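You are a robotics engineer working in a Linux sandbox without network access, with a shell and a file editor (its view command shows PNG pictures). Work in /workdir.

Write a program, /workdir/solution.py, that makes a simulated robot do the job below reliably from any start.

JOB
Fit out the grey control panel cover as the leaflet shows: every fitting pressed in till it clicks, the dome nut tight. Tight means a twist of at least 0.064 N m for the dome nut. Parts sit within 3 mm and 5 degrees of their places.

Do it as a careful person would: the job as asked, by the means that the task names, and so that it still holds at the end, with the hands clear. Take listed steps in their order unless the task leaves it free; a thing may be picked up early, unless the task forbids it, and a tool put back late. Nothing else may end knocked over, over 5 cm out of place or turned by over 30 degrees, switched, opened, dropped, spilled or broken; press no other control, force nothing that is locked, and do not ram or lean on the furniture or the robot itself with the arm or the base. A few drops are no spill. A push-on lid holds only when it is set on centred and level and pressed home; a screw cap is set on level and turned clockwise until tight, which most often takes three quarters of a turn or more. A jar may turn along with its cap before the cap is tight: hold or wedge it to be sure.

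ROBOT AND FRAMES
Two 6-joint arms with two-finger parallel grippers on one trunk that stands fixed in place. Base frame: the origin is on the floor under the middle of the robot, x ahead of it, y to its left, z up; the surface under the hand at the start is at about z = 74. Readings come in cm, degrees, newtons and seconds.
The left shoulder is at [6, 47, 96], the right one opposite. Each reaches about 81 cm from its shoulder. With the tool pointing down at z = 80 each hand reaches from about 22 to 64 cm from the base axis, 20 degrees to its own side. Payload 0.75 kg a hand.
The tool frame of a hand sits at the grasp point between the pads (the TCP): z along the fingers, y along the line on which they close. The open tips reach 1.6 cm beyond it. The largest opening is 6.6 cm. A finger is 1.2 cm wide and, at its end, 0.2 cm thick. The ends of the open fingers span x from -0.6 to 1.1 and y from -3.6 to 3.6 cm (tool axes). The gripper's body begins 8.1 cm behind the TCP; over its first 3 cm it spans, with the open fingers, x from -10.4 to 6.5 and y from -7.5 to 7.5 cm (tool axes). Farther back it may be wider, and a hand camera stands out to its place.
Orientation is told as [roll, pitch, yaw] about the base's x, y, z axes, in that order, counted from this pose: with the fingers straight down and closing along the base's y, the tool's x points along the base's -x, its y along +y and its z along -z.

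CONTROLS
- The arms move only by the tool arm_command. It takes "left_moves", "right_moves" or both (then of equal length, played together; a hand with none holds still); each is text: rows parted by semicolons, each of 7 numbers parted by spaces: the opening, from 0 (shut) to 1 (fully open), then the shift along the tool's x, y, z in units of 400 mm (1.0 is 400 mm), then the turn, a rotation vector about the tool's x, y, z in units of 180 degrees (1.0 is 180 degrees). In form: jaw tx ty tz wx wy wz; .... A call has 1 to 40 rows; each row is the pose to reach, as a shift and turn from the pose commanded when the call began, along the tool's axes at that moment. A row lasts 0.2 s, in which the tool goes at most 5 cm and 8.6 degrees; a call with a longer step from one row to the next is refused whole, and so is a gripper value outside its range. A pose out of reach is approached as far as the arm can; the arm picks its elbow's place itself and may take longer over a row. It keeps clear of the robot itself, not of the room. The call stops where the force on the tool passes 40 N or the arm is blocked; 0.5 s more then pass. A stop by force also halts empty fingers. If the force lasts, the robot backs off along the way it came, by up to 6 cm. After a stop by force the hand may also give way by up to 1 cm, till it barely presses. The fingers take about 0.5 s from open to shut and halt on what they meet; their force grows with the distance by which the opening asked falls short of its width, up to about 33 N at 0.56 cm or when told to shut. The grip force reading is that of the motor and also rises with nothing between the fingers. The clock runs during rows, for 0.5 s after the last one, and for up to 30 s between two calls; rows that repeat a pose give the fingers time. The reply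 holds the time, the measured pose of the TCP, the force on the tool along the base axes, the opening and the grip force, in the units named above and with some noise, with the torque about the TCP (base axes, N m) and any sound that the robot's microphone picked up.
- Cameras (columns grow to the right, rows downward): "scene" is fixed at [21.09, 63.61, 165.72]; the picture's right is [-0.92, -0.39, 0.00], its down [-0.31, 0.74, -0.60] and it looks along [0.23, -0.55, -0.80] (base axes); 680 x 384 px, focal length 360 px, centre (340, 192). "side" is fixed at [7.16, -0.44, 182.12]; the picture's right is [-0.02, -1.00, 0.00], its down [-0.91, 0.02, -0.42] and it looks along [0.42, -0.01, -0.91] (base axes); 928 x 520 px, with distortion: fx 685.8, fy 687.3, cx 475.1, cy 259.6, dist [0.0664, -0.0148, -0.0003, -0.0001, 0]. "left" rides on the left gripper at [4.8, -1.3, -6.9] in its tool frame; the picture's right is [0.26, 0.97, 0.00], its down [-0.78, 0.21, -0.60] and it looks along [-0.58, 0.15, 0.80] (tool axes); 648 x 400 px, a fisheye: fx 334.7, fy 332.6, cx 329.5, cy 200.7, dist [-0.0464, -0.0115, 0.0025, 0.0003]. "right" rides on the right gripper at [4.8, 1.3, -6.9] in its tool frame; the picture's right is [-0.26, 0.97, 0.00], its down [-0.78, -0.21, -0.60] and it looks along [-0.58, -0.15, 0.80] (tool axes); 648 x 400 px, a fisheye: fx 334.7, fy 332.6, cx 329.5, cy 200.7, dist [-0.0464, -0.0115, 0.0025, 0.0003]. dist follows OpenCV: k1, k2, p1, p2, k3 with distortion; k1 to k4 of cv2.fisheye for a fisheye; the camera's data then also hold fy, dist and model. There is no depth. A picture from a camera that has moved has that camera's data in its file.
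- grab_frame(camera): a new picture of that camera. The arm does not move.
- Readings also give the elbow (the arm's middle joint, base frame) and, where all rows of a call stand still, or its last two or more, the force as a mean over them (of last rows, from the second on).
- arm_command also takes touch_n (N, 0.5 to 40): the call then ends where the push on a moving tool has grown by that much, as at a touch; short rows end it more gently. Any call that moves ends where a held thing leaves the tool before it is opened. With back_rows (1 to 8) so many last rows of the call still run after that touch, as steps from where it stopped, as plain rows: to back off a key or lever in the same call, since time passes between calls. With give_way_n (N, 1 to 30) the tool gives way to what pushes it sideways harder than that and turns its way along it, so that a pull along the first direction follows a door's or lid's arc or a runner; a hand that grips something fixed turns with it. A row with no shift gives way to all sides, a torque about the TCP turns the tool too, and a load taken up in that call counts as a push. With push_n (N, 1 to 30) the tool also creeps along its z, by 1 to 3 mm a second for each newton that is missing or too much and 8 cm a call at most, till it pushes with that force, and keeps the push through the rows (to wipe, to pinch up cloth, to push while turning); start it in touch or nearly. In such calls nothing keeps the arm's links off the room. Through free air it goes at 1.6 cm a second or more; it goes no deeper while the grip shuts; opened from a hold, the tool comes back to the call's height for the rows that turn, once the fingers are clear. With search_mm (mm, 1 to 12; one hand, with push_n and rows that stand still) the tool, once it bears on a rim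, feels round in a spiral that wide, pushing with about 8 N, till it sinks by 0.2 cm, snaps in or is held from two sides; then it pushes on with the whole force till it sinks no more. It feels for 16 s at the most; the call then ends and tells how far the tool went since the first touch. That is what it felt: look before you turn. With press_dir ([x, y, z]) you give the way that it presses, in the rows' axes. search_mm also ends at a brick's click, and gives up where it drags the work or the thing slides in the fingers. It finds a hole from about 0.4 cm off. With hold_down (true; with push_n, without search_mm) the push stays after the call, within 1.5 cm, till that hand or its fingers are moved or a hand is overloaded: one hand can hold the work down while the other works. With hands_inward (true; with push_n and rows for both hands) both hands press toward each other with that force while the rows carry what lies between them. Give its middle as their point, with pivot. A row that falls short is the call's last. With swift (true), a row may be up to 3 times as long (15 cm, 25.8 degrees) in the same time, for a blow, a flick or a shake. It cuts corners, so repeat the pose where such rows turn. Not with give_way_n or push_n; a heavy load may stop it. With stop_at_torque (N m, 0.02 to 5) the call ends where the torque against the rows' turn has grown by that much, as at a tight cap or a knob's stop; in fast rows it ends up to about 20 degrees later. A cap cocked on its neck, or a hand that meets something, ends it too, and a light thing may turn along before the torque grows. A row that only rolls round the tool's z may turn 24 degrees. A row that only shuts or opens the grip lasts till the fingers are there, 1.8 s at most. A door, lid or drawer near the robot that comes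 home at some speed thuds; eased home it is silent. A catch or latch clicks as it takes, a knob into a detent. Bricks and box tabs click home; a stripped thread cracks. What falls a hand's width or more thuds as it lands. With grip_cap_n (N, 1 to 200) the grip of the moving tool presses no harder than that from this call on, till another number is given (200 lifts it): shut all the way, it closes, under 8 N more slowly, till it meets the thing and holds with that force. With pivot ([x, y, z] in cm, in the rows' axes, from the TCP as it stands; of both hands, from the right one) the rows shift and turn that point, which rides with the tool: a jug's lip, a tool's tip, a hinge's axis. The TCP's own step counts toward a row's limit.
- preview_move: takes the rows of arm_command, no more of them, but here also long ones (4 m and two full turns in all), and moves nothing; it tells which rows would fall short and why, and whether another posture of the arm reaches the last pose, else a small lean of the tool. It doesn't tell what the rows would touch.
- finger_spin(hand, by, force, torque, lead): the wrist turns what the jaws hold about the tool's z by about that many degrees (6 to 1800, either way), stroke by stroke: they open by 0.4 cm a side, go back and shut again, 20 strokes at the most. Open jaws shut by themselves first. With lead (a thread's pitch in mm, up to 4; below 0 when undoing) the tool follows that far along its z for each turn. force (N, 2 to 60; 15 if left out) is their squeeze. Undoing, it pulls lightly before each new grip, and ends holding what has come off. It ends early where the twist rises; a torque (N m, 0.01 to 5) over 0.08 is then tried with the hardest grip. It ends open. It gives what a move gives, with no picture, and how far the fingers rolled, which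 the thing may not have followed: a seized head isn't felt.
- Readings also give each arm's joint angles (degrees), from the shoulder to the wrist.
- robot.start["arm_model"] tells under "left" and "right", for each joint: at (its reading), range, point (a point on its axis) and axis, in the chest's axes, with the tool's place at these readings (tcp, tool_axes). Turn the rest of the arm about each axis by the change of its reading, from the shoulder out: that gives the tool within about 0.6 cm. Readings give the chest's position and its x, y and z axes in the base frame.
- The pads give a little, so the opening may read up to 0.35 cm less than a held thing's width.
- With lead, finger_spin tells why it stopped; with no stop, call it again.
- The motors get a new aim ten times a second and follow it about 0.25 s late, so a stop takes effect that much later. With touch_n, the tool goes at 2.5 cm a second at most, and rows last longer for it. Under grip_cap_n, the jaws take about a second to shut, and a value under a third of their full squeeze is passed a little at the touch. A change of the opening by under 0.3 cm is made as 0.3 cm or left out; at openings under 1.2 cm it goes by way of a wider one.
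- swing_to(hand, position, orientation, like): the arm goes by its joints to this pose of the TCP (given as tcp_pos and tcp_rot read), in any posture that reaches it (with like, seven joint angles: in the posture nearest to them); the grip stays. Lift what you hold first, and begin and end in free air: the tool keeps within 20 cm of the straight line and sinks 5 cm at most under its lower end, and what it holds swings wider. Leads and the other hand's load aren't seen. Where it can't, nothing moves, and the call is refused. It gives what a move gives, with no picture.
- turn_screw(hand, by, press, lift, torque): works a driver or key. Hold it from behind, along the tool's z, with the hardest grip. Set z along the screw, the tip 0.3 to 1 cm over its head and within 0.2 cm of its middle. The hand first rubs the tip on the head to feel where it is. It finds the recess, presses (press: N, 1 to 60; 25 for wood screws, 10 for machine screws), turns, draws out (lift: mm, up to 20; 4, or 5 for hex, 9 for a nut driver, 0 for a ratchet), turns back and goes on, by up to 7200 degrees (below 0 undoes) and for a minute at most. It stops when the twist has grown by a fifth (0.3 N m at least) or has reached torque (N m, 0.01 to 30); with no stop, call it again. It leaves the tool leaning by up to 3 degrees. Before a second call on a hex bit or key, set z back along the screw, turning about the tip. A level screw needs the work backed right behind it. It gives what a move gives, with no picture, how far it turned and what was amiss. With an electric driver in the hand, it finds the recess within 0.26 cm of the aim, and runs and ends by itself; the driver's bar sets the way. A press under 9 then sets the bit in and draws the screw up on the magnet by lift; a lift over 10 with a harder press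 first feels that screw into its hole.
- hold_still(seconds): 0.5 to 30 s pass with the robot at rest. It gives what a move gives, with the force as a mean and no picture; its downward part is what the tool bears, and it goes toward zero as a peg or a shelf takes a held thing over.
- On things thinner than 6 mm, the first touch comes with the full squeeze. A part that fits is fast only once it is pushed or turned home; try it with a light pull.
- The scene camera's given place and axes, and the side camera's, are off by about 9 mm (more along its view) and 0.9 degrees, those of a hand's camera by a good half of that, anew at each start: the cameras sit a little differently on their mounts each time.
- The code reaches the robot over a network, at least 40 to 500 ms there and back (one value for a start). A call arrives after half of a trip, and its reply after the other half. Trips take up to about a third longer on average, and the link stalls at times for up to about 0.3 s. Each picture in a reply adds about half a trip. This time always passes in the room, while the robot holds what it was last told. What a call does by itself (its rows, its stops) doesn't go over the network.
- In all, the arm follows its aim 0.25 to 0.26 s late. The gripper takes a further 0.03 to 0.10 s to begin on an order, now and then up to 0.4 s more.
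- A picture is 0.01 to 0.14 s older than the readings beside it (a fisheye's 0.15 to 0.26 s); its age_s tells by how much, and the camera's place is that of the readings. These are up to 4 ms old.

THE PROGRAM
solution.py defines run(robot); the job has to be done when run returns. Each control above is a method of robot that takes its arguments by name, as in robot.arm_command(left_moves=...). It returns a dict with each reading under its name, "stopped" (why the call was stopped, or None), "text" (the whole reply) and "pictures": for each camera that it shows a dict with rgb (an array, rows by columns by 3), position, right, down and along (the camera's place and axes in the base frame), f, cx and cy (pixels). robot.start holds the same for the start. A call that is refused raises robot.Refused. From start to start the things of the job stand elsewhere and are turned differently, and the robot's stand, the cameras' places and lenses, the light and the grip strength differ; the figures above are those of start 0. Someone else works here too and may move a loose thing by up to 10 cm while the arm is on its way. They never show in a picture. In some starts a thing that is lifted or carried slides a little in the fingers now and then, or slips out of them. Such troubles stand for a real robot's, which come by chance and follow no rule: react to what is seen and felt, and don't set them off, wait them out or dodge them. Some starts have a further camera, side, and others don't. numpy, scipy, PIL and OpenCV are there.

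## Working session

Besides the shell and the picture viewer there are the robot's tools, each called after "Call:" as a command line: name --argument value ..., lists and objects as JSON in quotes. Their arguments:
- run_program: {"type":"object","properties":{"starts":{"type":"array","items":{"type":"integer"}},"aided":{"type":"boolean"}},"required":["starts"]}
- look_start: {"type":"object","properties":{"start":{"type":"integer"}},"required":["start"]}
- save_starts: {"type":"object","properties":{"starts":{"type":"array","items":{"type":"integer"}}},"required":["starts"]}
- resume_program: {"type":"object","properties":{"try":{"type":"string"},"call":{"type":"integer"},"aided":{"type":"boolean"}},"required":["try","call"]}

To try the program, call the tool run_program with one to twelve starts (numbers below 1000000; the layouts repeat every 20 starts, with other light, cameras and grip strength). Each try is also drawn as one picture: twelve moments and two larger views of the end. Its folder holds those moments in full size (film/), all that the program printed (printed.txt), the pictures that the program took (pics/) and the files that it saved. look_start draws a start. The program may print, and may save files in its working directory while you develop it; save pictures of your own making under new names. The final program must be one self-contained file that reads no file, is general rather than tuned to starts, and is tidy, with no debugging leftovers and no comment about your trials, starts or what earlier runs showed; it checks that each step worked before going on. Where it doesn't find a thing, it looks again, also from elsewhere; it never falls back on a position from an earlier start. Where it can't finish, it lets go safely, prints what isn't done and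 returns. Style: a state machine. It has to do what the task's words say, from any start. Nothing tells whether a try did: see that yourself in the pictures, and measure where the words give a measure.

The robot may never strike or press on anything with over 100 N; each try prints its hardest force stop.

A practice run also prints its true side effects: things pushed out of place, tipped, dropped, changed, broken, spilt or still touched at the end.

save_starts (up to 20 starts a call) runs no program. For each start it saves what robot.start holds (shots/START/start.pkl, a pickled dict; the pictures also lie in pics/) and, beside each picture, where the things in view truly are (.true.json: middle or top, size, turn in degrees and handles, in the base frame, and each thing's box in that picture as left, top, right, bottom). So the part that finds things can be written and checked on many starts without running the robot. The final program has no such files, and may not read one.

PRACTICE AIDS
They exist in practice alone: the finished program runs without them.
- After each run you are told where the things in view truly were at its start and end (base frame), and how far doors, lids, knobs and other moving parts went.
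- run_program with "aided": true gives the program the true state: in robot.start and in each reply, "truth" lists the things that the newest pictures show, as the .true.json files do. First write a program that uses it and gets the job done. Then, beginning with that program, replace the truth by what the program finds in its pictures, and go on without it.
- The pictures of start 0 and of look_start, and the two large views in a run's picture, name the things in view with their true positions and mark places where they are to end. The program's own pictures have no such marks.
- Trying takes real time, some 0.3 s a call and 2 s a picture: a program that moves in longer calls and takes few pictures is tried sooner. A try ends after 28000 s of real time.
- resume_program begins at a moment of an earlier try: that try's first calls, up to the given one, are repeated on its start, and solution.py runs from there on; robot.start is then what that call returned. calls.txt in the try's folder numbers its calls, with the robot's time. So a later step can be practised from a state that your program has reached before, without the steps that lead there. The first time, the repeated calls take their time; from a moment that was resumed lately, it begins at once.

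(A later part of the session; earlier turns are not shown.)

```bash
cd /workdir && cat src/a_geom.py src/b_model.py
```

```text
# ---------------------------------------------------------------- geometry
# Poses are 4 x 4 matrices; lengths are in cm and angles in degrees.

DOWN = np.diag([-1.0, 1.0, -1.0])           # tool axes at roll = pitch = yaw = 0


def turn(axis, angle):
    """Rotation matrix about the x (0), y (1) or z (2) axis."""
    c, s = math.cos(math.radians(angle)), math.sin(math.radians(angle))
    i, j = (axis + 1) % 3, (axis + 2) % 3
    m = np.eye(3)
    m[i, i], m[i, j], m[j, i], m[j, j] = c, -s, s, c
    return m


def frame(rotation=None, origin=(0.0, 0.0, 0.0)):
    m = np.eye(4)
    if rotation is not None:
        m[:3, :3] = rotation
    m[:3, 3] = origin
    return m


def shift(x=0.0, y=0.0, z=0.0):
    return frame(None, (x, y, z))


def level(x, y, z, yaw=0.0):
    return frame(turn(2, yaw), (x, y, z))


def inverse(m):
    return frame(m[:3, :3].T, -m[:3, :3].T @ m[:3, 3])


def apply(m, points):
    return np.asarray(points, float) @ m[:3, :3].T + m[:3, 3]


def to_twist(m):
    """Shift and rotation vector of a pose, as six numbers."""
    return np.r_[m[:3, 3], Rotation.from_matrix(m[:3, :3]).as_rotvec(degrees=True)]


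def from_twist(twist):
    return frame(Rotation.from_rotvec(twist[3:], degrees=True).as_matrix(), twist[:3])


def yaw_of(m):
    return math.degrees(math.atan2(m[1, 0] - m[0, 1], m[0, 0] + m[1, 1]))


def tilt_of(m):
    return math.degrees(math.acos(min(1.0, max(-1.0, m[2, 2]))))


def wrap(angle, period=360.0):
    return (angle + period / 2) % period - period / 2


def leaning(heading, lean, tip):
    """Tool pose with the fingers' ends at `tip`. The camera's side of the hand
    faces `heading`, and the fingers slant that way by `lean`."""
    axes = turn(2, heading) @ turn(1, -lean) @ DOWN @ turn(2, 180)
    return frame(axes, np.asarray(tip, float) - axes @ FINGERTIP)


def between(a, b, fraction):
    """The pose that lies part of the way from a to b."""
    axes = a[:3, :3] @ from_twist(to_twist(inverse(a) @ b) * fraction)[:3, :3]
    return frame(axes, a[:3, 3] + (b[:3, 3] - a[:3, 3]) * fraction)


def crossing(lines):
    """The point nearest to lines that are each given by two points."""
    across = [np.eye(3) - np.outer(b - a, b - a) / ((b - a) @ (b - a)) for a, b in lines]
    return np.linalg.solve(sum(across), sum(m @ a for m, (a, _) in zip(across, lines)))


# The joints, from the shoulder out: waist, upper arm, elbow, forearm roll, wrist pitch, wrist roll.
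UPPER_ARM, FOREARM, HAND = 30.594, 30.0, 19.974
SHOULDER = {"left": np.array([6.0, 47.0, 96.0]), "right": np.array([6.0, -47.0, 96.0])}
WRIST_TO_TOOL = np.array([[0.0, 0, 1], [0, 1, 0], [-1, 0, 0]])


def forward(side, q):
    upper = turn(2, q[0]) @ turn(1, q[1])
    fore = upper @ turn(1, q[2])
    hand = fore @ turn(0, q[3]) @ turn(1, q[4]) @ turn(0, q[5])
    return frame(hand @ WRIST_TO_TOOL,
                 SHOULDER[side] + UPPER_ARM * upper[:, 0] + FOREARM * fore[:, 0] + HAND * hand[:, 0])


def stretch(side, pose):
    """Distance from the shoulder to the wrist."""
    return np.linalg.norm(pose[:3, 3] - HAND * pose[:3, 2] - SHOULDER[side])


def backward(side, pose):
    """Joint angles for a tool pose, with the elbow up and the wrist bent down."""
    wrist = pose[:3, 3] - HAND * pose[:3, 2] - SHOULDER[side]
    distance = np.linalg.norm(wrist)
    bend = math.acos(np.clip((distance ** 2 - UPPER_ARM ** 2 - FOREARM ** 2) / (2 * UPPER_ARM * FOREARM), -1, 0.995))
    rise = math.asin(wrist[2] / distance) + math.atan2(FOREARM * math.sin(bend), UPPER_ARM + FOREARM * math.cos(bend))
    arm = np.degrees([math.atan2(wrist[1], wrist[0]), -rise, bend])
    m = (turn(2, arm[0]) @ turn(1, arm[1] + arm[2])).T @ pose[:3, :3] @ WRIST_TO_TOOL.T
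    return np.r_[arm, np.degrees([math.atan2(m[1, 0], -m[2, 0]), math.acos(np.clip(m[0, 0], -1, 1)),
                                  math.atan2(m[0, 1], m[0, 2])])]


def tip_jacobian(side, q):
    """Shift of the fingers' ends for a degree of each joint (3 x 6)."""
    tips = [apply(forward(side, q + step), FINGERTIP) for step in np.vstack([np.zeros(6), 0.01 * np.eye(6)])]
    return (np.array(tips[1:]) - tips[0]).T / 0.01
# ------------------------------------------------------------------ shapes
# A fitting's frame lies in the middle of the face that it rests on, with z up
# and x as on its board. Boards and cover have theirs on their top face.

COLOURS = {
    "table": (124, 143, 116), "finger": (42, 38, 34), "cover": (215, 195, 175), "dark": (35, 22, 12),
    "board": (196, 150, 105), "board side": (99, 77, 56), "glass": (53, 71, 64), "green": (70, 143, 63),
    "black": (70, 61, 57), "black side": (38, 29, 23), "white": (283, 278, 264), "white side": (181, 154, 129),
    "steel": (185, 167, 147), "steel side": (142, 121, 100), "grey": (119, 112, 108), "grey side": (64, 56, 51),
    "orange": (265, 156, 67), "orange side": (137, 61, 11), "blue": (93, 124, 190), "blue side": (39, 43, 60),
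    "teal": (69, 166, 159), "teal side": (48, 89, 78), "yellow": (269, 211, 43), "yellow side": (170, 120, 9),
    "red": (202, 53, 41), "amber": (195, 146, 34), "chrome side": (190, 165, 140), "cover side": (128, 116, 104),
    "slot": (35, 22, 12),
}

Patch = namedtuple("Patch", "shapes colour trust", defaults=(1.0,))


def disc(z, radius, corners=28):
    angles = np.linspace(0, 2 * np.pi, corners, endpoint=False)
    radius *= 1.004 if corners > 8 else 1.0
    return np.column_stack([radius * np.cos(angles), radius * np.sin(angles), np.full(corners, float(z))])


def oblong(z, half_x, half_y, corner=0.0):
    points = []
    for quarter, (sx, sy) in enumerate(((1, 1), (-1, 1), (-1, -1), (1, -1))):
        for a in np.linspace(0, np.pi / 2, 1 if corner == 0 else 3 if corner < 0.5 else 5) + quarter * np.pi / 2:
            points.append((sx * (half_x - corner) + corner * np.cos(a), sy * (half_y - corner) + corner * np.sin(a), z))
    return np.array(points, float)


def at_height(points, z):
    return points * (1, 1, 0) + (0, 0, z)


def block(top, base, colour, trust=1.0):
    return [Patch([np.vstack([top, at_height(top, base)])], colour + " side", 0.7 * trust), Patch([top], colour, trust)]


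def pillow(half, base, top, bevel, colour):
    """A box (two half sizes) or a cylinder (one) with rounded edges."""
    rings = []
    for angle in np.radians([0, 45, 90]):
        inset, rise = bevel * (1 - math.cos(angle)), bevel * (1 - math.sin(angle))
        sizes = [size - inset for size in half]
        rings += [disc(z, *sizes) if len(half) == 1 else oblong(z, *sizes, bevel - inset + 1e-3)
                  for z in (top - rise, base + rise)]
    return [Patch([np.vstack(rings)], colour + " side"), Patch([rings[2]], colour, 0.4)]


def dome(radius, base, shoulder, top, colour):
    rings = [disc(shoulder + (top - shoulder) * math.sin(a), radius * math.cos(a)) for a in np.radians([0, 20, 40, 60, 78])]
    return [Patch([np.vstack([disc(base, radius)] + rings)], colour)]


def bore(top, base, colour="dark"):
    return [Patch([top, at_height(top, base)], colour)]


def placed(patches, pose):
    return [p._replace(shapes=[apply(pose, s) for s in p.shapes]) for p in patches]


def lamp(colour):
    return block(disc(0.25, 1.05), 0, "chrome", 0.0)[:1] + dome(0.935, 0.26, 0.965, 1.645, colour)


LOOKS = {
    "rivet": pillow((0.8,), 0, 1.0, 0.11, "blue"),
    "grille": pillow((2.03, 2.835), 0, 1.0, 0.23, "white")
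    + [Patch([oblong(1.03, 0.15, 2.19) + (0.597 * k, 0, 0)], "slot", 0.5) for k in range(-2, 3)],
    "grommet": block(disc(1.0, 1.35), 0, "black") + [Patch([disc(1.0, 0.595)], "dark", 0.5)],
    "red lamp": lamp("red"), "yellow lamp": lamp("amber"), "green lamp": lamp("green"),
    "key": pillow((1.21, 1.61), 0, 0.99, 0.19, "black") + pillow((0.77, 1.165), 0.88, 1.37, 0.19, "orange"),
    "gland": pillow((1.31, 1.31), 0, 1.0, 0.2, "grey") + block(disc(1.84, 0.8), 1.0, "grey", 0.5)
    + [Patch([disc(1.84, 0.365)], "dark", 0.5)],
    "collar": block(disc(0.9, 2.19), 0, "yellow") + [Patch([disc(0.9, 0.935)], "yellow side")]
    + bore(disc(0.9, 0.935), -0.8),
    "bezel": block(oblong(0.98, 2.785, 4.485), 0, "black") + bore(oblong(0.98, 1.625, 3.335), -1.05, "board side"),
    "nut": [Patch([np.vstack([disc(0, 1.365, 6), disc(1.23, 1.365, 6)])], "steel side", 0.7)]
    + block(disc(1.81, 1.155), 1.23, "steel") + [Patch([disc(1.81, 0.39)], "board side")],
    "stop button": dome(1.575, 0.44, 1.5, 1.85, "red"),
    "window": pillow((2.135, 3.805), 0, 0.975, 0.22, "teal") + [Patch([oblong(1.0, 1.505, 3.21)], "glass")],
}

BOARDS = {side: placed(block(oblong(0, 12.18, 10.48, 0.8), -2, "board", 0.5), shift(-7.51, y))
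          for side, y in (("left", 6.0), ("right", -6.0))}
COVER = oblong(0, 10.27, 17.3, 1.7)

# The fittings in the leaflet's order: step, kind, board, place on it, place in the cover.
KIT = (
    (2, "rivet", "left", (-17.3, -1.0), (7.8, 14.8)), (2, "rivet", "left", (-17.5, 4.0), (-7.8, 14.8)),
    (2, "rivet", "right", (-17.3, 1.0), (7.8, -14.8)), (2, "rivet", "right", (-17.3, -4.0), (-7.8, -14.8)),
    (3, "grille", "left", (0.0, 0.0), (5.3, 9.5)), (3, "grommet", "left", (-7.0, 11.0), (0.0, 13.5)),
    (3, "grille", "right", (0.0, 0.0), (5.3, -9.5)), (3, "grommet", "right", (-7.0, -4.5), (0.0, -13.5)),
    (4, "red lamp", "right", (-7.0, 1.5), (-0.6, 4.5)), (4, "green lamp", "left", (-7.0, 4.0), (-0.6, -4.5)),
    (4, "yellow lamp", "left", (-7.0, -1.5), (-0.6, 0.0)),
    (5, "key", "left", (-12.3, -0.5), (-6.2, 2.6)), (5, "key", "right", (-12.3, 0.5), (-6.2, -2.6)),
    (6, "gland", "left", (-12.7, 6.0), (-5.2, 9.0)), (6, "bezel", "left", (0.0, 10.5), (5.3, 0.0)),
    (6, "collar", "right", (-8.0, -12.2), (-5.2, -9.0)),
    (7, "nut", "left", (-15.0, 12.2), (-5.2, 9.0)), (7, "stop button", "right", (-15.5, -11.5), (-5.2, -9.0)),
    (7, "window", "right", (0.0, -11.0), (5.3, 0.0)),
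)
HOLES = {
    "rivet": disc(0, 0.405), "grille": oblong(0, 1.58, 2.43), "grommet": disc(0, 0.98), "red lamp": disc(0, 0.79),
    "yellow lamp": disc(0, 0.79), "green lamp": disc(0, 0.79), "key": oblong(0, 0.88, 1.28),
    "gland": oblong(0, 0.925, 0.925), "bezel": oblong(0, 2.19, 3.92), "collar": disc(0, 1.38),
    "stop button": disc(0, 0.935), "window": oblong(0, 1.625, 3.2),
}


def hole(kind):
    return [Patch([HOLES[kind]], "cover side", 0.8)] + bore(HOLES[kind], -0.39)


def peg(kind, length):
    """The part of a fitting that goes into its hole."""
    rim = HOLES[kind]
    inward = np.sign(rim) if len(rim) == 4 else rim / np.linalg.norm(rim[0])
    colour = "black side" if "lamp" in kind or kind == "stop button" else LOOKS[kind][0].colour
    return [Patch([np.vstack([at_height(rim - inset * inward, z) for inset, z in (
        (0.055, 0.3), (0.055, 0.12 - length), (0.17, -length))])], colour)]


FINGERTIP = np.array([0.28, 0.0, 1.62])      # middle of the fingers' ends, in the tool's frame


def fingers(opening):
    """Both fingers in the tool's frame: a wedge, its round knuckle and its root."""
    wedge = [(x, y, 1.62) for x in (0.78, -0.22) for y in (0.0, 0.17)]
    wedge += [(1.93, 0.62, -4.09), (1.82, 2.47, -3.65), (-3.31, 0.85, -6.93), (-3.31, 2.8, -6.93),
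              (1.24, 0.8, -6.13), (1.24, 2.8, -6.13)]
    knuckle = [(1.62 + 1.08 * math.cos(a), y, -5.02 + 1.08 * math.sin(a))
               for a in np.radians([-60, -30, 0, 20, 40, 60, 80, 180]) for y in (0.75, 2.53)]
    root = [(x, y, z) for x, z in ((1.85, -6.1), (-2.1, -5.9), (-2.3, -9.0), (1.85, -8.0)) for y in (0.9, 3.5)]
    return [Patch([(np.array(points) + (0, opening / 2, 0)) * (1, side, 1)], "finger", trust)
            for side in (1, -1) for points, trust in ((wedge, 1.0), (knuckle, 0.3), (root, 0.0))]


def hand_points(opening):
    """Points on the fingers, the camera and the gripper's body that must not run into anything."""
    wedge = np.linspace([(0.78, 0.17, 1.62), (-0.22, 0.17, 1.62)], [(2.7, 2.5, -4.5), (-2.5, 2.5, -4.5)], 7)
    wedge = wedge.reshape(-1, 3) + (0, opening / 2, 0)
    body = list(itertools.product((-10.6, -5, 0, 6.7), (-7.5, -4, 0, 4, 7.5), (-7.6, -12.6)))
    return np.vstack([wedge, wedge * (1, -1, 1), body, [(6.3, y, -5.9) for y in (-3, 0, 3)]])
```

```bash
cd /workdir && cat src/c_vision.py
```

```text
# ------------------------------------------------------------------ vision
# A body is a list of convex patches with a pose in the camera's frame. Its
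# outlines are drawn, the matching colour steps are sought across them in the
# picture, and the pose is bent until both agree.

HIDDEN = -1                                  # label of pixels that tell nothing


class Picture:
    def __init__(self, data):
        self.data = data
        self.rgb = data["rgb"].astype(np.float32)
        self.height, self.width = self.rgb.shape[:2]
        axes = np.column_stack([data["right"], data["down"], data["along"]])
        self.pose = frame(Rotation.from_matrix(axes).as_matrix(), data["position"])
        self.fisheye = data.get("model") == "fisheye"
        self.focal = np.array([data["f"], data.get("fy", data["f"])])
        self.centre = np.array([data["cx"], data["cy"]]) - 0.5
        self.gain = np.ones(3)               # colour cast and exposure
        self._blurred = {}

    def blurred(self, sigma):
        if sigma not in self._blurred:
            self._blurred[sigma] = cv2.GaussianBlur(self.rgb, (0, 0), sigma)
        return self._blurred[sigma]

    def project(self, points):
        """Pixels of points given in the camera's frame."""
        xy, z = points[..., :2], points[..., 2]
        k = self.data.get("dist")
        if self.fisheye:
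            r = np.maximum(np.hypot(xy[..., 0], xy[..., 1]), 1e-9)
            a = np.minimum(np.arctan2(r, z), 1.9)
            a2 = a * a
            xy = xy * (a * (1 + a2 * (k[0] + a2 * (k[1] + a2 * (k[2] + a2 * k[3])))) / r)[..., None]
        else:
            xy = xy / np.maximum(z, 1.0)[..., None]
            if k is not None:
                r2 = np.minimum((xy * xy).sum(-1), 1.5)
                xy = xy * (1 + r2 * (k[0] + r2 * (k[1] + r2 * k[4])))[..., None]
        return self.centre + self.focal * xy

    def hidden(self, masks):
        """The pixels under the masks: polygons, each with a margin (px)."""
        covered = np.zeros((self.height, self.width), np.uint8)
        for polygon, margin in masks:
            polygon = np.round(polygon * 8).astype(np.int32)
            cv2.fillPoly(covered, [polygon], 1, shift=3)
            cv2.polylines(covered, [polygon], True, 1, 2 * margin + 1, shift=3)
        return covered > 0

    def inside(self, pixels, margin=3):
        ok = ((pixels >= margin) & (pixels <= (self.width - 1 - margin, self.height - 1 - margin))).all(-1)
        if self.fisheye:
            ok &= np.linalg.norm(pixels - self.centre, axis=-1) < 0.98 * self.focal[0]
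        return ok


def sample(image, pixels):
    pixels = pixels.astype(np.float32)
    return cv2.remap(image, pixels[..., 0], pixels[..., 1], cv2.INTER_LINEAR,
                     borderMode=cv2.BORDER_REPLICATE)


def outline(points, eye, spacing):
    """Points along the outline of a convex patch as seen from the eye, with
    the two corners and the fraction that each is interpolated from."""
    rays = points - eye
    flat = rays[:, :2] / np.maximum(np.abs(rays[:, 2:]), 0.05)
    first = cv2.convexHull(flat.astype(np.float32), returnPoints=False)[:, 0]
    second = np.roll(first, -1)
    unit = rays / np.linalg.norm(rays, axis=1)[:, None]
    count = np.ceil(np.linalg.norm(unit[second] - unit[first], axis=1) / spacing).astype(int).clip(1)
    side = np.repeat(np.arange(len(first)), count)
    fraction = (np.arange(len(side)) - (np.cumsum(count) - count)[side]) / count[side]
    return first[side], second[side], fraction


class Drawing:
    """The bodies as the camera should see them: a label for each pixel and
    points along each visible edge. Later bodies cover earlier ones."""

    def __init__(self, picture, bodies, masks=(), alone=False, spacing=5.0):
        """Edges of bodies drawn `alone` are told by their own colour only, whatever lies behind."""
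        self.picture, self.labels = picture, np.zeros((picture.height, picture.width), np.int16)
        self.alone = alone
        self.patches, self.owners = [Patch(None, "table")], [-1]
        rims = []
        for index, (patches, pose) in enumerate(bodies):
            eye = inverse(pose)[:3, 3]
            for patch in patches:
                label, fills = len(self.patches), []
                self.patches.append(patch)
                self.owners.append(index)
                for number, points in enumerate(patch.shapes):
                    i, j, f = outline(points, eye, spacing / picture.focal[0])
                    rim = points[i] + (points[j] - points[i]) * f[:, None]
                    pixels = picture.project(apply(pose, rim))
                    fills.append(np.round(pixels * 8).astype(np.int32))
                    twin = rim + (patch.shapes[-1 - number] - points)[0]       # a bore's other end
                    beyond = picture.project(apply(pose, twin)) - pixels if len(patch.shapes) > 1 else 0 * pixels
                    trust = np.full(len(i), patch.trust * 0.4 ** number)
                    rims.append((np.full(len(i), label), rim, pixels, beyond, trust))
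                    rims[-1] += (np.column_stack([np.full(len(i), number), i, j, f]),)  # dev
                self._fill(fills, label)
        self.labels[picture.hidden(masks)] = HIDDEN
        self._find_edges(rims)

    def _fill(self, polygons, label):
        """Paints where all the polygons overlap: a bore shows its depth only
        where both of its ends line up."""
        if len(polygons) == 1:
            cv2.fillPoly(self.labels, polygons, label, shift=3)
            return
        count = np.zeros(self.labels.shape, np.uint8)
        for polygon in polygons:
            count += cv2.fillPoly(np.zeros_like(count), [polygon], 1, shift=3)
        self.labels[count == len(polygons)] = label

    def label_at(self, pixels):
        at = np.round(pixels).astype(int)
        return self.labels[at[:, 1].clip(0, self.picture.height - 1), at[:, 0].clip(0, self.picture.width - 1)]

    def _find_edges(self, rims):
        label, _, start, beyond, trust = (np.concatenate([r[k] for r in rims]) for k in range(5))
        along = np.concatenate([np.roll(r[2], -1, 0) - r[2] for r in rims])
        middle = np.concatenate([(r[1] + np.roll(r[1], -1, 0)) / 2 for r in rims])
        centre = np.concatenate([np.broadcast_to(r[2].mean(0), r[2].shape) for r in rims])
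        source = np.concatenate([r[5] for r in rims])  # dev
        pixels = start + along / 2
        length = np.linalg.norm(along, axis=1)
        normal = along[:, ::-1] * (1, -1) / np.maximum(length, 1e-6)[:, None]
        normal *= np.sign(((pixels - centre) * normal).sum(1))[:, None]
        inner, outer = self.label_at(pixels - 1.7 * normal), self.label_at(pixels + 1.7 * normal)
        self.colours = np.array([COLOURS[p.colour] for p in self.patches], np.float32)
        step = self.colours[label] - self.colours[outer]
        trust = trust * np.minimum(length / 5.0, 1.0) * ((beyond * normal).sum(1) >= 0)
        hues = np.array([p.colour.split()[0] for p in self.patches])
        if self.alone:
            visible = (inner >= label) & (hues[inner] == hues[label]) & (hues[outer] != hues[label])
        else:
            visible = (inner == label) & (np.linalg.norm(step, axis=1) > 28)
        keep = (visible & (outer < label) & (outer != HIDDEN) & (self.label_at(pixels + 4 * normal) != HIDDEN)
                & (trust > 0) & self.picture.inside(pixels))
        self.opening = np.isin(hues[label], ("dark", "board", "glass"))[keep]        # these may show anything
        self.own = np.where(self.opening, outer[keep], inner[keep])
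        self.points, self.pixels, self.normal = middle[keep], pixels[keep], normal[keep]
        self.label, self.step, self.trust = label[keep], step[keep], trust[keep]
        self.owner = np.array(self.owners)[self.label]
        self.source, self.outer = source[keep], outer[keep]  # dev

    def learn_colours(self):
        """Takes each patch's colour from the picture, shade included. Slots stay
        dark, or the bars between them would pass for them."""
        for label in np.unique(self.own):
            seen = self.picture.rgb[self.labels == label]
            if len(seen) > 30 and self.patches[label].colour != "slot":
                self.colours[label] = np.median(seen, axis=0) / self.picture.gain

    def hue_match(self):
        """How well the picture has the hues of the patches, lit or shaded (up to 1)."""
        total = weight = 0.0
        for label, patch in enumerate(self.patches[1:], 1):
            seen = tint(self.picture.rgb[self.labels == label] / self.picture.gain)[:, None, :3]
            names = [name for name in COLOURS if name.split()[0] == patch.colour.split()[0]]
            apart = ((seen - tint(np.array([COLOURS[name] for name in names]))[:, :3]) ** 2).sum(2).min(1)
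            total += np.exp(-apart / 3.0).sum() / math.sqrt(len(seen) + 10)
            weight += len(seen) / math.sqrt(len(seen) + 10)
        return total / max(weight, 1.0)

    def contrast(self, inner, outer, index):
        """How much the colours met just inside and outside of edge points look like those edges."""
        if self.alone:
            own = self.colours[self.own[index]][:, None]
            apart = np.linalg.norm(np.array([inner, outer]) - own, axis=3)
            near, far = np.where(self.opening[index, None], apart[::-1], apart)
            scale = 0.5 * np.linalg.norm(own, axis=2) + 25
            return np.linalg.norm(inner - outer, axis=2) / scale / (1 + (near / (0.7 * far + 0.3 * scale)) ** 4)
        size = np.linalg.norm(self.step[index], axis=1)[:, None]
        slope = np.einsum("nkc,nc->nk", inner - outer, self.step[index] / size)
        agree = slope / (np.linalg.norm(inner - outer, axis=2) + 3.0)
        return np.clip(slope / size, 0, None) * np.clip(agree, 0, 1) ** 2

    def seek(self, reach):
        """How far outward of each edge point the picture shows the expected
        colour step (px), and how clearly (0 to 1)."""
        offsets = np.arange(-reach - 2, reach + 2.01, 0.5)
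        if not len(self.pixels):
            return np.zeros(0), np.zeros(0)
        line = self.pixels[:, None] + offsets[None, :, None] * self.normal[:, None]
        values = sample(self.picture.blurred(0.6), line) / self.picture.gain
        score = self.contrast(values[:, :-4], values[:, 4:], slice(None))
        offsets = offsets[2:-2]
        peak = (score[:, 1:-1] >= score[:, :-2]) & (score[:, 1:-1] > score[:, 2:])
        merit = np.minimum(score[:, 1:-1], 0.5) * peak * (1 - 0.5 * (offsets[1:-1] / (reach + 1)) ** 2)
        best = merit.argmax(1) + 1
        rows = np.arange(len(best))
        a, b, c = score[rows, best - 1], score[rows, best], score[rows, best + 1]
        found = offsets[best] + 0.25 * np.clip((a - c) / np.minimum(a - 2 * b + c, -1e-6), -1, 1)
        inner, outer = values[rows, best].sum(1), values[rows, best + 4].sum(1)
        found -= 0.5 * (inner - outer) / (inner + outer + 20)        # blur makes bright faces look larger
        clarity = np.clip((b - 0.06) / 0.2, 0, 1) * (merit[rows, best - 1] > 0)
        return found, clarity

    def search(self, pivot, spread):
        """The twist about the pivot that lays the chosen edges best on the
        picture. Each small group of edge points scores every shift nearby;
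        twists drawn at random, ever nearer the best, collect those scores."""
        index = np.flatnonzero(self.chosen)
        index = index[::1 + len(index) // 450]
        cell = np.floor(self.pixels[index] / 70).astype(int) @ (1, 100)
        _, group = np.unique(cell, return_inverse=True)
        member = (group == np.arange(group.max() + 1)[:, None]).astype(np.float32)
        middles = member @ self.seen[index] / member.sum(1)[:, None]
        across = [pixel_jacobian(self.picture, middles, np.array(d, float), pivot) for d in ((1, 0), (0, 1))]
        size_px = np.median(np.linalg.norm(np.hstack(across) * np.tile(spread, 2), axis=1))
        pitch = 2 if size_px < 12 else 3 if size_px < 30 else 4
        half = int(np.clip(2.2 * size_px / pitch, 5, 22))
        image = self.picture.blurred(0.5 * pitch) / self.picture.gain.astype(np.float32)
        grid = np.arange(-half, half + 1) * pitch
        at = self.pixels[index, None] + np.stack(np.meshgrid(grid, grid), -1).reshape(-1, 2)
        span = 0.8 * pitch * self.normal[index, None]
        score = self.contrast(sample(image, at - span), sample(image, at + span), index)
        score = np.minimum(score / 0.42, 1) * self.picture.inside(at, 0)
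        maps = ((member * self.trust[index]) @ score).reshape(-1, len(grid), len(grid)).astype(np.float32)
        rng = np.random.default_rng(0)
        best, rows = np.zeros((1, 6)), np.arange(len(maps))
        for blur, scatter, count in ((1.6, 1.0, 30000), (1.0, 0.35, 15000), (0.6, 0.15, 6000), (0.3, 0.06, 3000)):
            soft = np.pad([cv2.GaussianBlur(m, (0, 0), blur) for m in maps], ((0, 0), (1, 1), (1, 1)))
            twists = np.vstack([best, best[rng.integers(len(best), size=count)]
                                + rng.normal(size=(count, 6)) * scatter * np.asarray(spread)])
            u, v = ((twists @ j.T / pitch + half + 1.5).astype(int).clip(0, 2 * half + 2) for j in across)
            total = soft[rows, v, u].sum(1) * (1 - 0.008 * ((twists / spread) ** 2).sum(1))
            best = twists[np.argsort(-total)[:40]]
        return best[0]

    def measure_gain(self):
        """Sets the picture's colour gain from its large, plain faces."""
        labels = self.labels[::6, ::6]
        plain = np.array([p.colour in ("cover", "board") for p in self.patches] + [False])[labels]
        if plain.sum() > 40:
            ratio = self.picture.rgb[::6, ::6][plain] / self.colours[labels[plain]]
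            self.picture.gain = np.clip(np.median(ratio, axis=0), 0.4, 1.6)


def pixel_jacobian(picture, points, normal, pivot):
    """How far each point moves along its normal (px) for a small twist about
    the pivot frame; the points and the pivot are in the camera's frame."""
    base = picture.project(points)
    slope = np.stack([((picture.project(points + 1e-3 * axis) - base) * normal).sum(1) * 1e3
                      for axis in pivot[:3, :3].T], 1)
    local = apply(inverse(pivot), points)
    return np.hstack([slope, np.cross(local, slope) * math.pi / 180])


def fit(picture, bodies, moving, pivot, spread, masks=(), reaches=(10, 5, 3, 2), coarse=False, alone=False, focus=None):
    """Moves the bodies numbered in `moving` as one until they match the picture.

    `spread` is how far they are thought to be off, as a twist about `pivot`; edges near
    the point `focus` count most. Returns the motion (camera frame), the covariance of that
    twist and the final drawing, whose `score` is the share of their edges that was confirmed.
    """
    motion, weight = np.eye(4), np.diag(1 / np.asarray(spread, float) ** 2)
    information = weight

    def draw():
        moved = [(p, motion @ pose if i in moving else pose) for i, (p, pose) in enumerate(bodies)]
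        result = Drawing(picture, moved, masks, alone)
        if alone:
            result.learn_colours()
        result.chosen = np.isin(result.owner, moving)
        poses = np.array([pose for _, pose in moved])[result.owner]
        result.seen = np.einsum("nij,nj->ni", poses[:, :3, :3], result.points) + poses[:, :3, 3]
        return result

    def solve(jacobian, offset, trust, scale):
        prior = to_twist(inverse(pivot) @ motion @ pivot)
        twist = np.zeros(6)
        for soften in (4.0, 2.0, 1.0, 1.0):
            w = trust / (1 + ((offset - jacobian @ twist) / (scale * soften)) ** 2) ** 2
            normal_matrix = (jacobian.T * w) @ jacobian / 4.0 + weight
            twist = np.linalg.solve(normal_matrix, (jacobian.T * w) @ offset / 4.0 - weight @ prior)
        return pivot @ from_twist(prior + twist) @ inverse(pivot), normal_matrix

    drawing = draw()
    drawing.measure_gain()
    if coarse and drawing.chosen.sum() > 8:
        motion = pivot @ from_twist(drawing.search(pivot, spread)) @ inverse(pivot)
        drawing = draw()
        drawing.measure_gain()
    for reach in reaches:
        use = drawing.chosen
        if use.sum() > 5:
            offset, clarity = drawing.seek(reach)
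            if focus is not None:
                clarity *= 0.25 + 3.0 / (1 + (np.linalg.norm(drawing.seen - focus, axis=1) / 3.0) ** 3)
            jacobian = pixel_jacobian(picture, drawing.seen[use], drawing.normal[use], pivot)
            motion, information = solve(jacobian, offset[use], (drawing.trust * clarity)[use], 0.7 + 0.25 * reach)
            drawing = draw()
    drawing.offset, drawing.clarity = drawing.seek(3)
    drawing.matched = (np.abs(drawing.offset) < 1.6) & (drawing.clarity > 0.3)
    trust = drawing.trust * drawing.chosen
    drawing.score = (trust * drawing.matched).sum() / (trust.sum() + 1.0)
    return motion, np.linalg.inv(information), drawing


def silhouettes(picture, patches, pose, margin):
    """Masks that hide a body, given in the camera's frame, from a fit."""
    masks = []
    for patch in patches:
        points = apply(pose, patch.shapes[0])
        i, j, f = outline(points, np.zeros(3), 0.03)
        masks.append((picture.project(points[i] + (points[j] - points[i]) * f[:, None]), margin))
    return masks


def tint(rgb):
    """Hue and brightness, scaled so that a step of 1 is a clear difference."""
    rgb = np.maximum(rgb, 0) + 6.0
    total = rgb.sum(-1, keepdims=True)
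    return np.concatenate([rgb / total / 0.05, np.log(total) / 0.45], -1).astype(np.float32)


def slants(image, faint):
    """The direction of the edges in an image, as cosine and sine of twice their angle; zero where it is plain."""
    down, across = np.gradient(image, axis=(0, 1))
    strength = (down ** 2 + across ** 2).sum(-1) + 3 * faint ** 2
    return [(down ** 2 - across ** 2).sum(-1) / strength, (2 * down * across).sum(-1) / strength]


class TopView:
    """A picture laid on a level plane: rows run along x and columns along y."""

    def __init__(self, picture, camera, height, masks, pitch, x, y):
        self.corner, self.pitch = np.array([x[0], y[0]], float), pitch
        xs, ys = np.meshgrid(np.arange(*x, pitch), np.arange(*y, pitch), indexing="ij")
        points = apply(inverse(camera), np.stack([xs, ys, np.full_like(xs, height)], -1))
        pixels = picture.project(points)
        hidden = picture.hidden(masks).astype(np.float32)
        self.valid = picture.inside(pixels) & (points[..., 2] > 1) & (sample(hidden, pixels) == 0)
        self.rgb = sample(picture.blurred(1.0), pixels) / picture.gain
        green = self.valid & (self.rgb[..., 1] > 1.04 * self.rgb[..., [0, 2]].max(-1))
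        if green.sum() > 50 and (picture.gain == 1).all():       # the table stands in for a known colour
            self.rgb /= np.median(self.rgb[green], axis=0) / COLOURS["table"]

    def find(self, patches, yaws, radius=26.0, edges=0.0):
        """Yields the places (x, y, yaw) where a body matches, the best first, and how well (up to 1).
        Its `edges` count for the given share, its colours for the rest."""
        half = int(radius / self.pitch)
        names = sorted({p.colour for p in patches if "side" not in p.colour})
        seen = tint(self.rgb)
        evidence = [np.exp(-0.5 * ((seen - tint(np.array(COLOURS[n]))) ** 2).sum(-1) / 1.7) - 0.3 for n in names]
        size = [cv2.getOptimalDFTSize(n + 2 * half) for n in self.valid.shape]
        spectra = [np.fft.rfft2(e * self.valid, size) for e in evidence + slants(np.log(self.rgb + 15), 0.04)]
        scores = []
        for yaw in yaws:
            labels = np.full((2 * half + 1,) * 2, -1, np.int16)
            for patch in patches:
                flat = half - apply(level(0, 0, 0, yaw), patch.shapes[0])[:, 1::-1] / self.pitch
                hull = cv2.convexHull(np.round(flat * 8).astype(np.int32))
                cv2.fillPoly(labels, [hull], names.index(patch.colour) if patch.colour in names else -1, shift=3)
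            areas = [labels == i for i in range(len(names))]
            weights = np.array([1 / math.sqrt(a.sum() + 20) for a in areas])
            weights *= (1 - edges) / (0.7 * weights @ np.sum(areas, (1, 2)))
            rims = slants(cv2.GaussianBlur(np.float32(np.dstack(areas + areas)), (0, 0), 0.7), 0.2)
            kernels = [a * w for a, w in zip(areas, weights)] + [r * edges / np.hypot(*rims).sum() for r in rims]
            total = sum(s * np.fft.rfft2(k, size) for s, k in zip(spectra, kernels))
            scores.append(np.fft.irfft2(total, size)[half:half + self.valid.shape[0], half:half + self.valid.shape[1]])
        best = np.max(scores, axis=0)
        while best.max() > 0.001:
            row, column = np.unravel_index(best.argmax(), best.shape)
            yaw = yaws[np.argmax([s[row, column] for s in scores])]
            yield (*(self.corner + self.pitch * np.array([row, column])), yaw, best[row, column])
            cv2.circle(best, (int(column), int(row)), half // 2, 0.0, -1)
```

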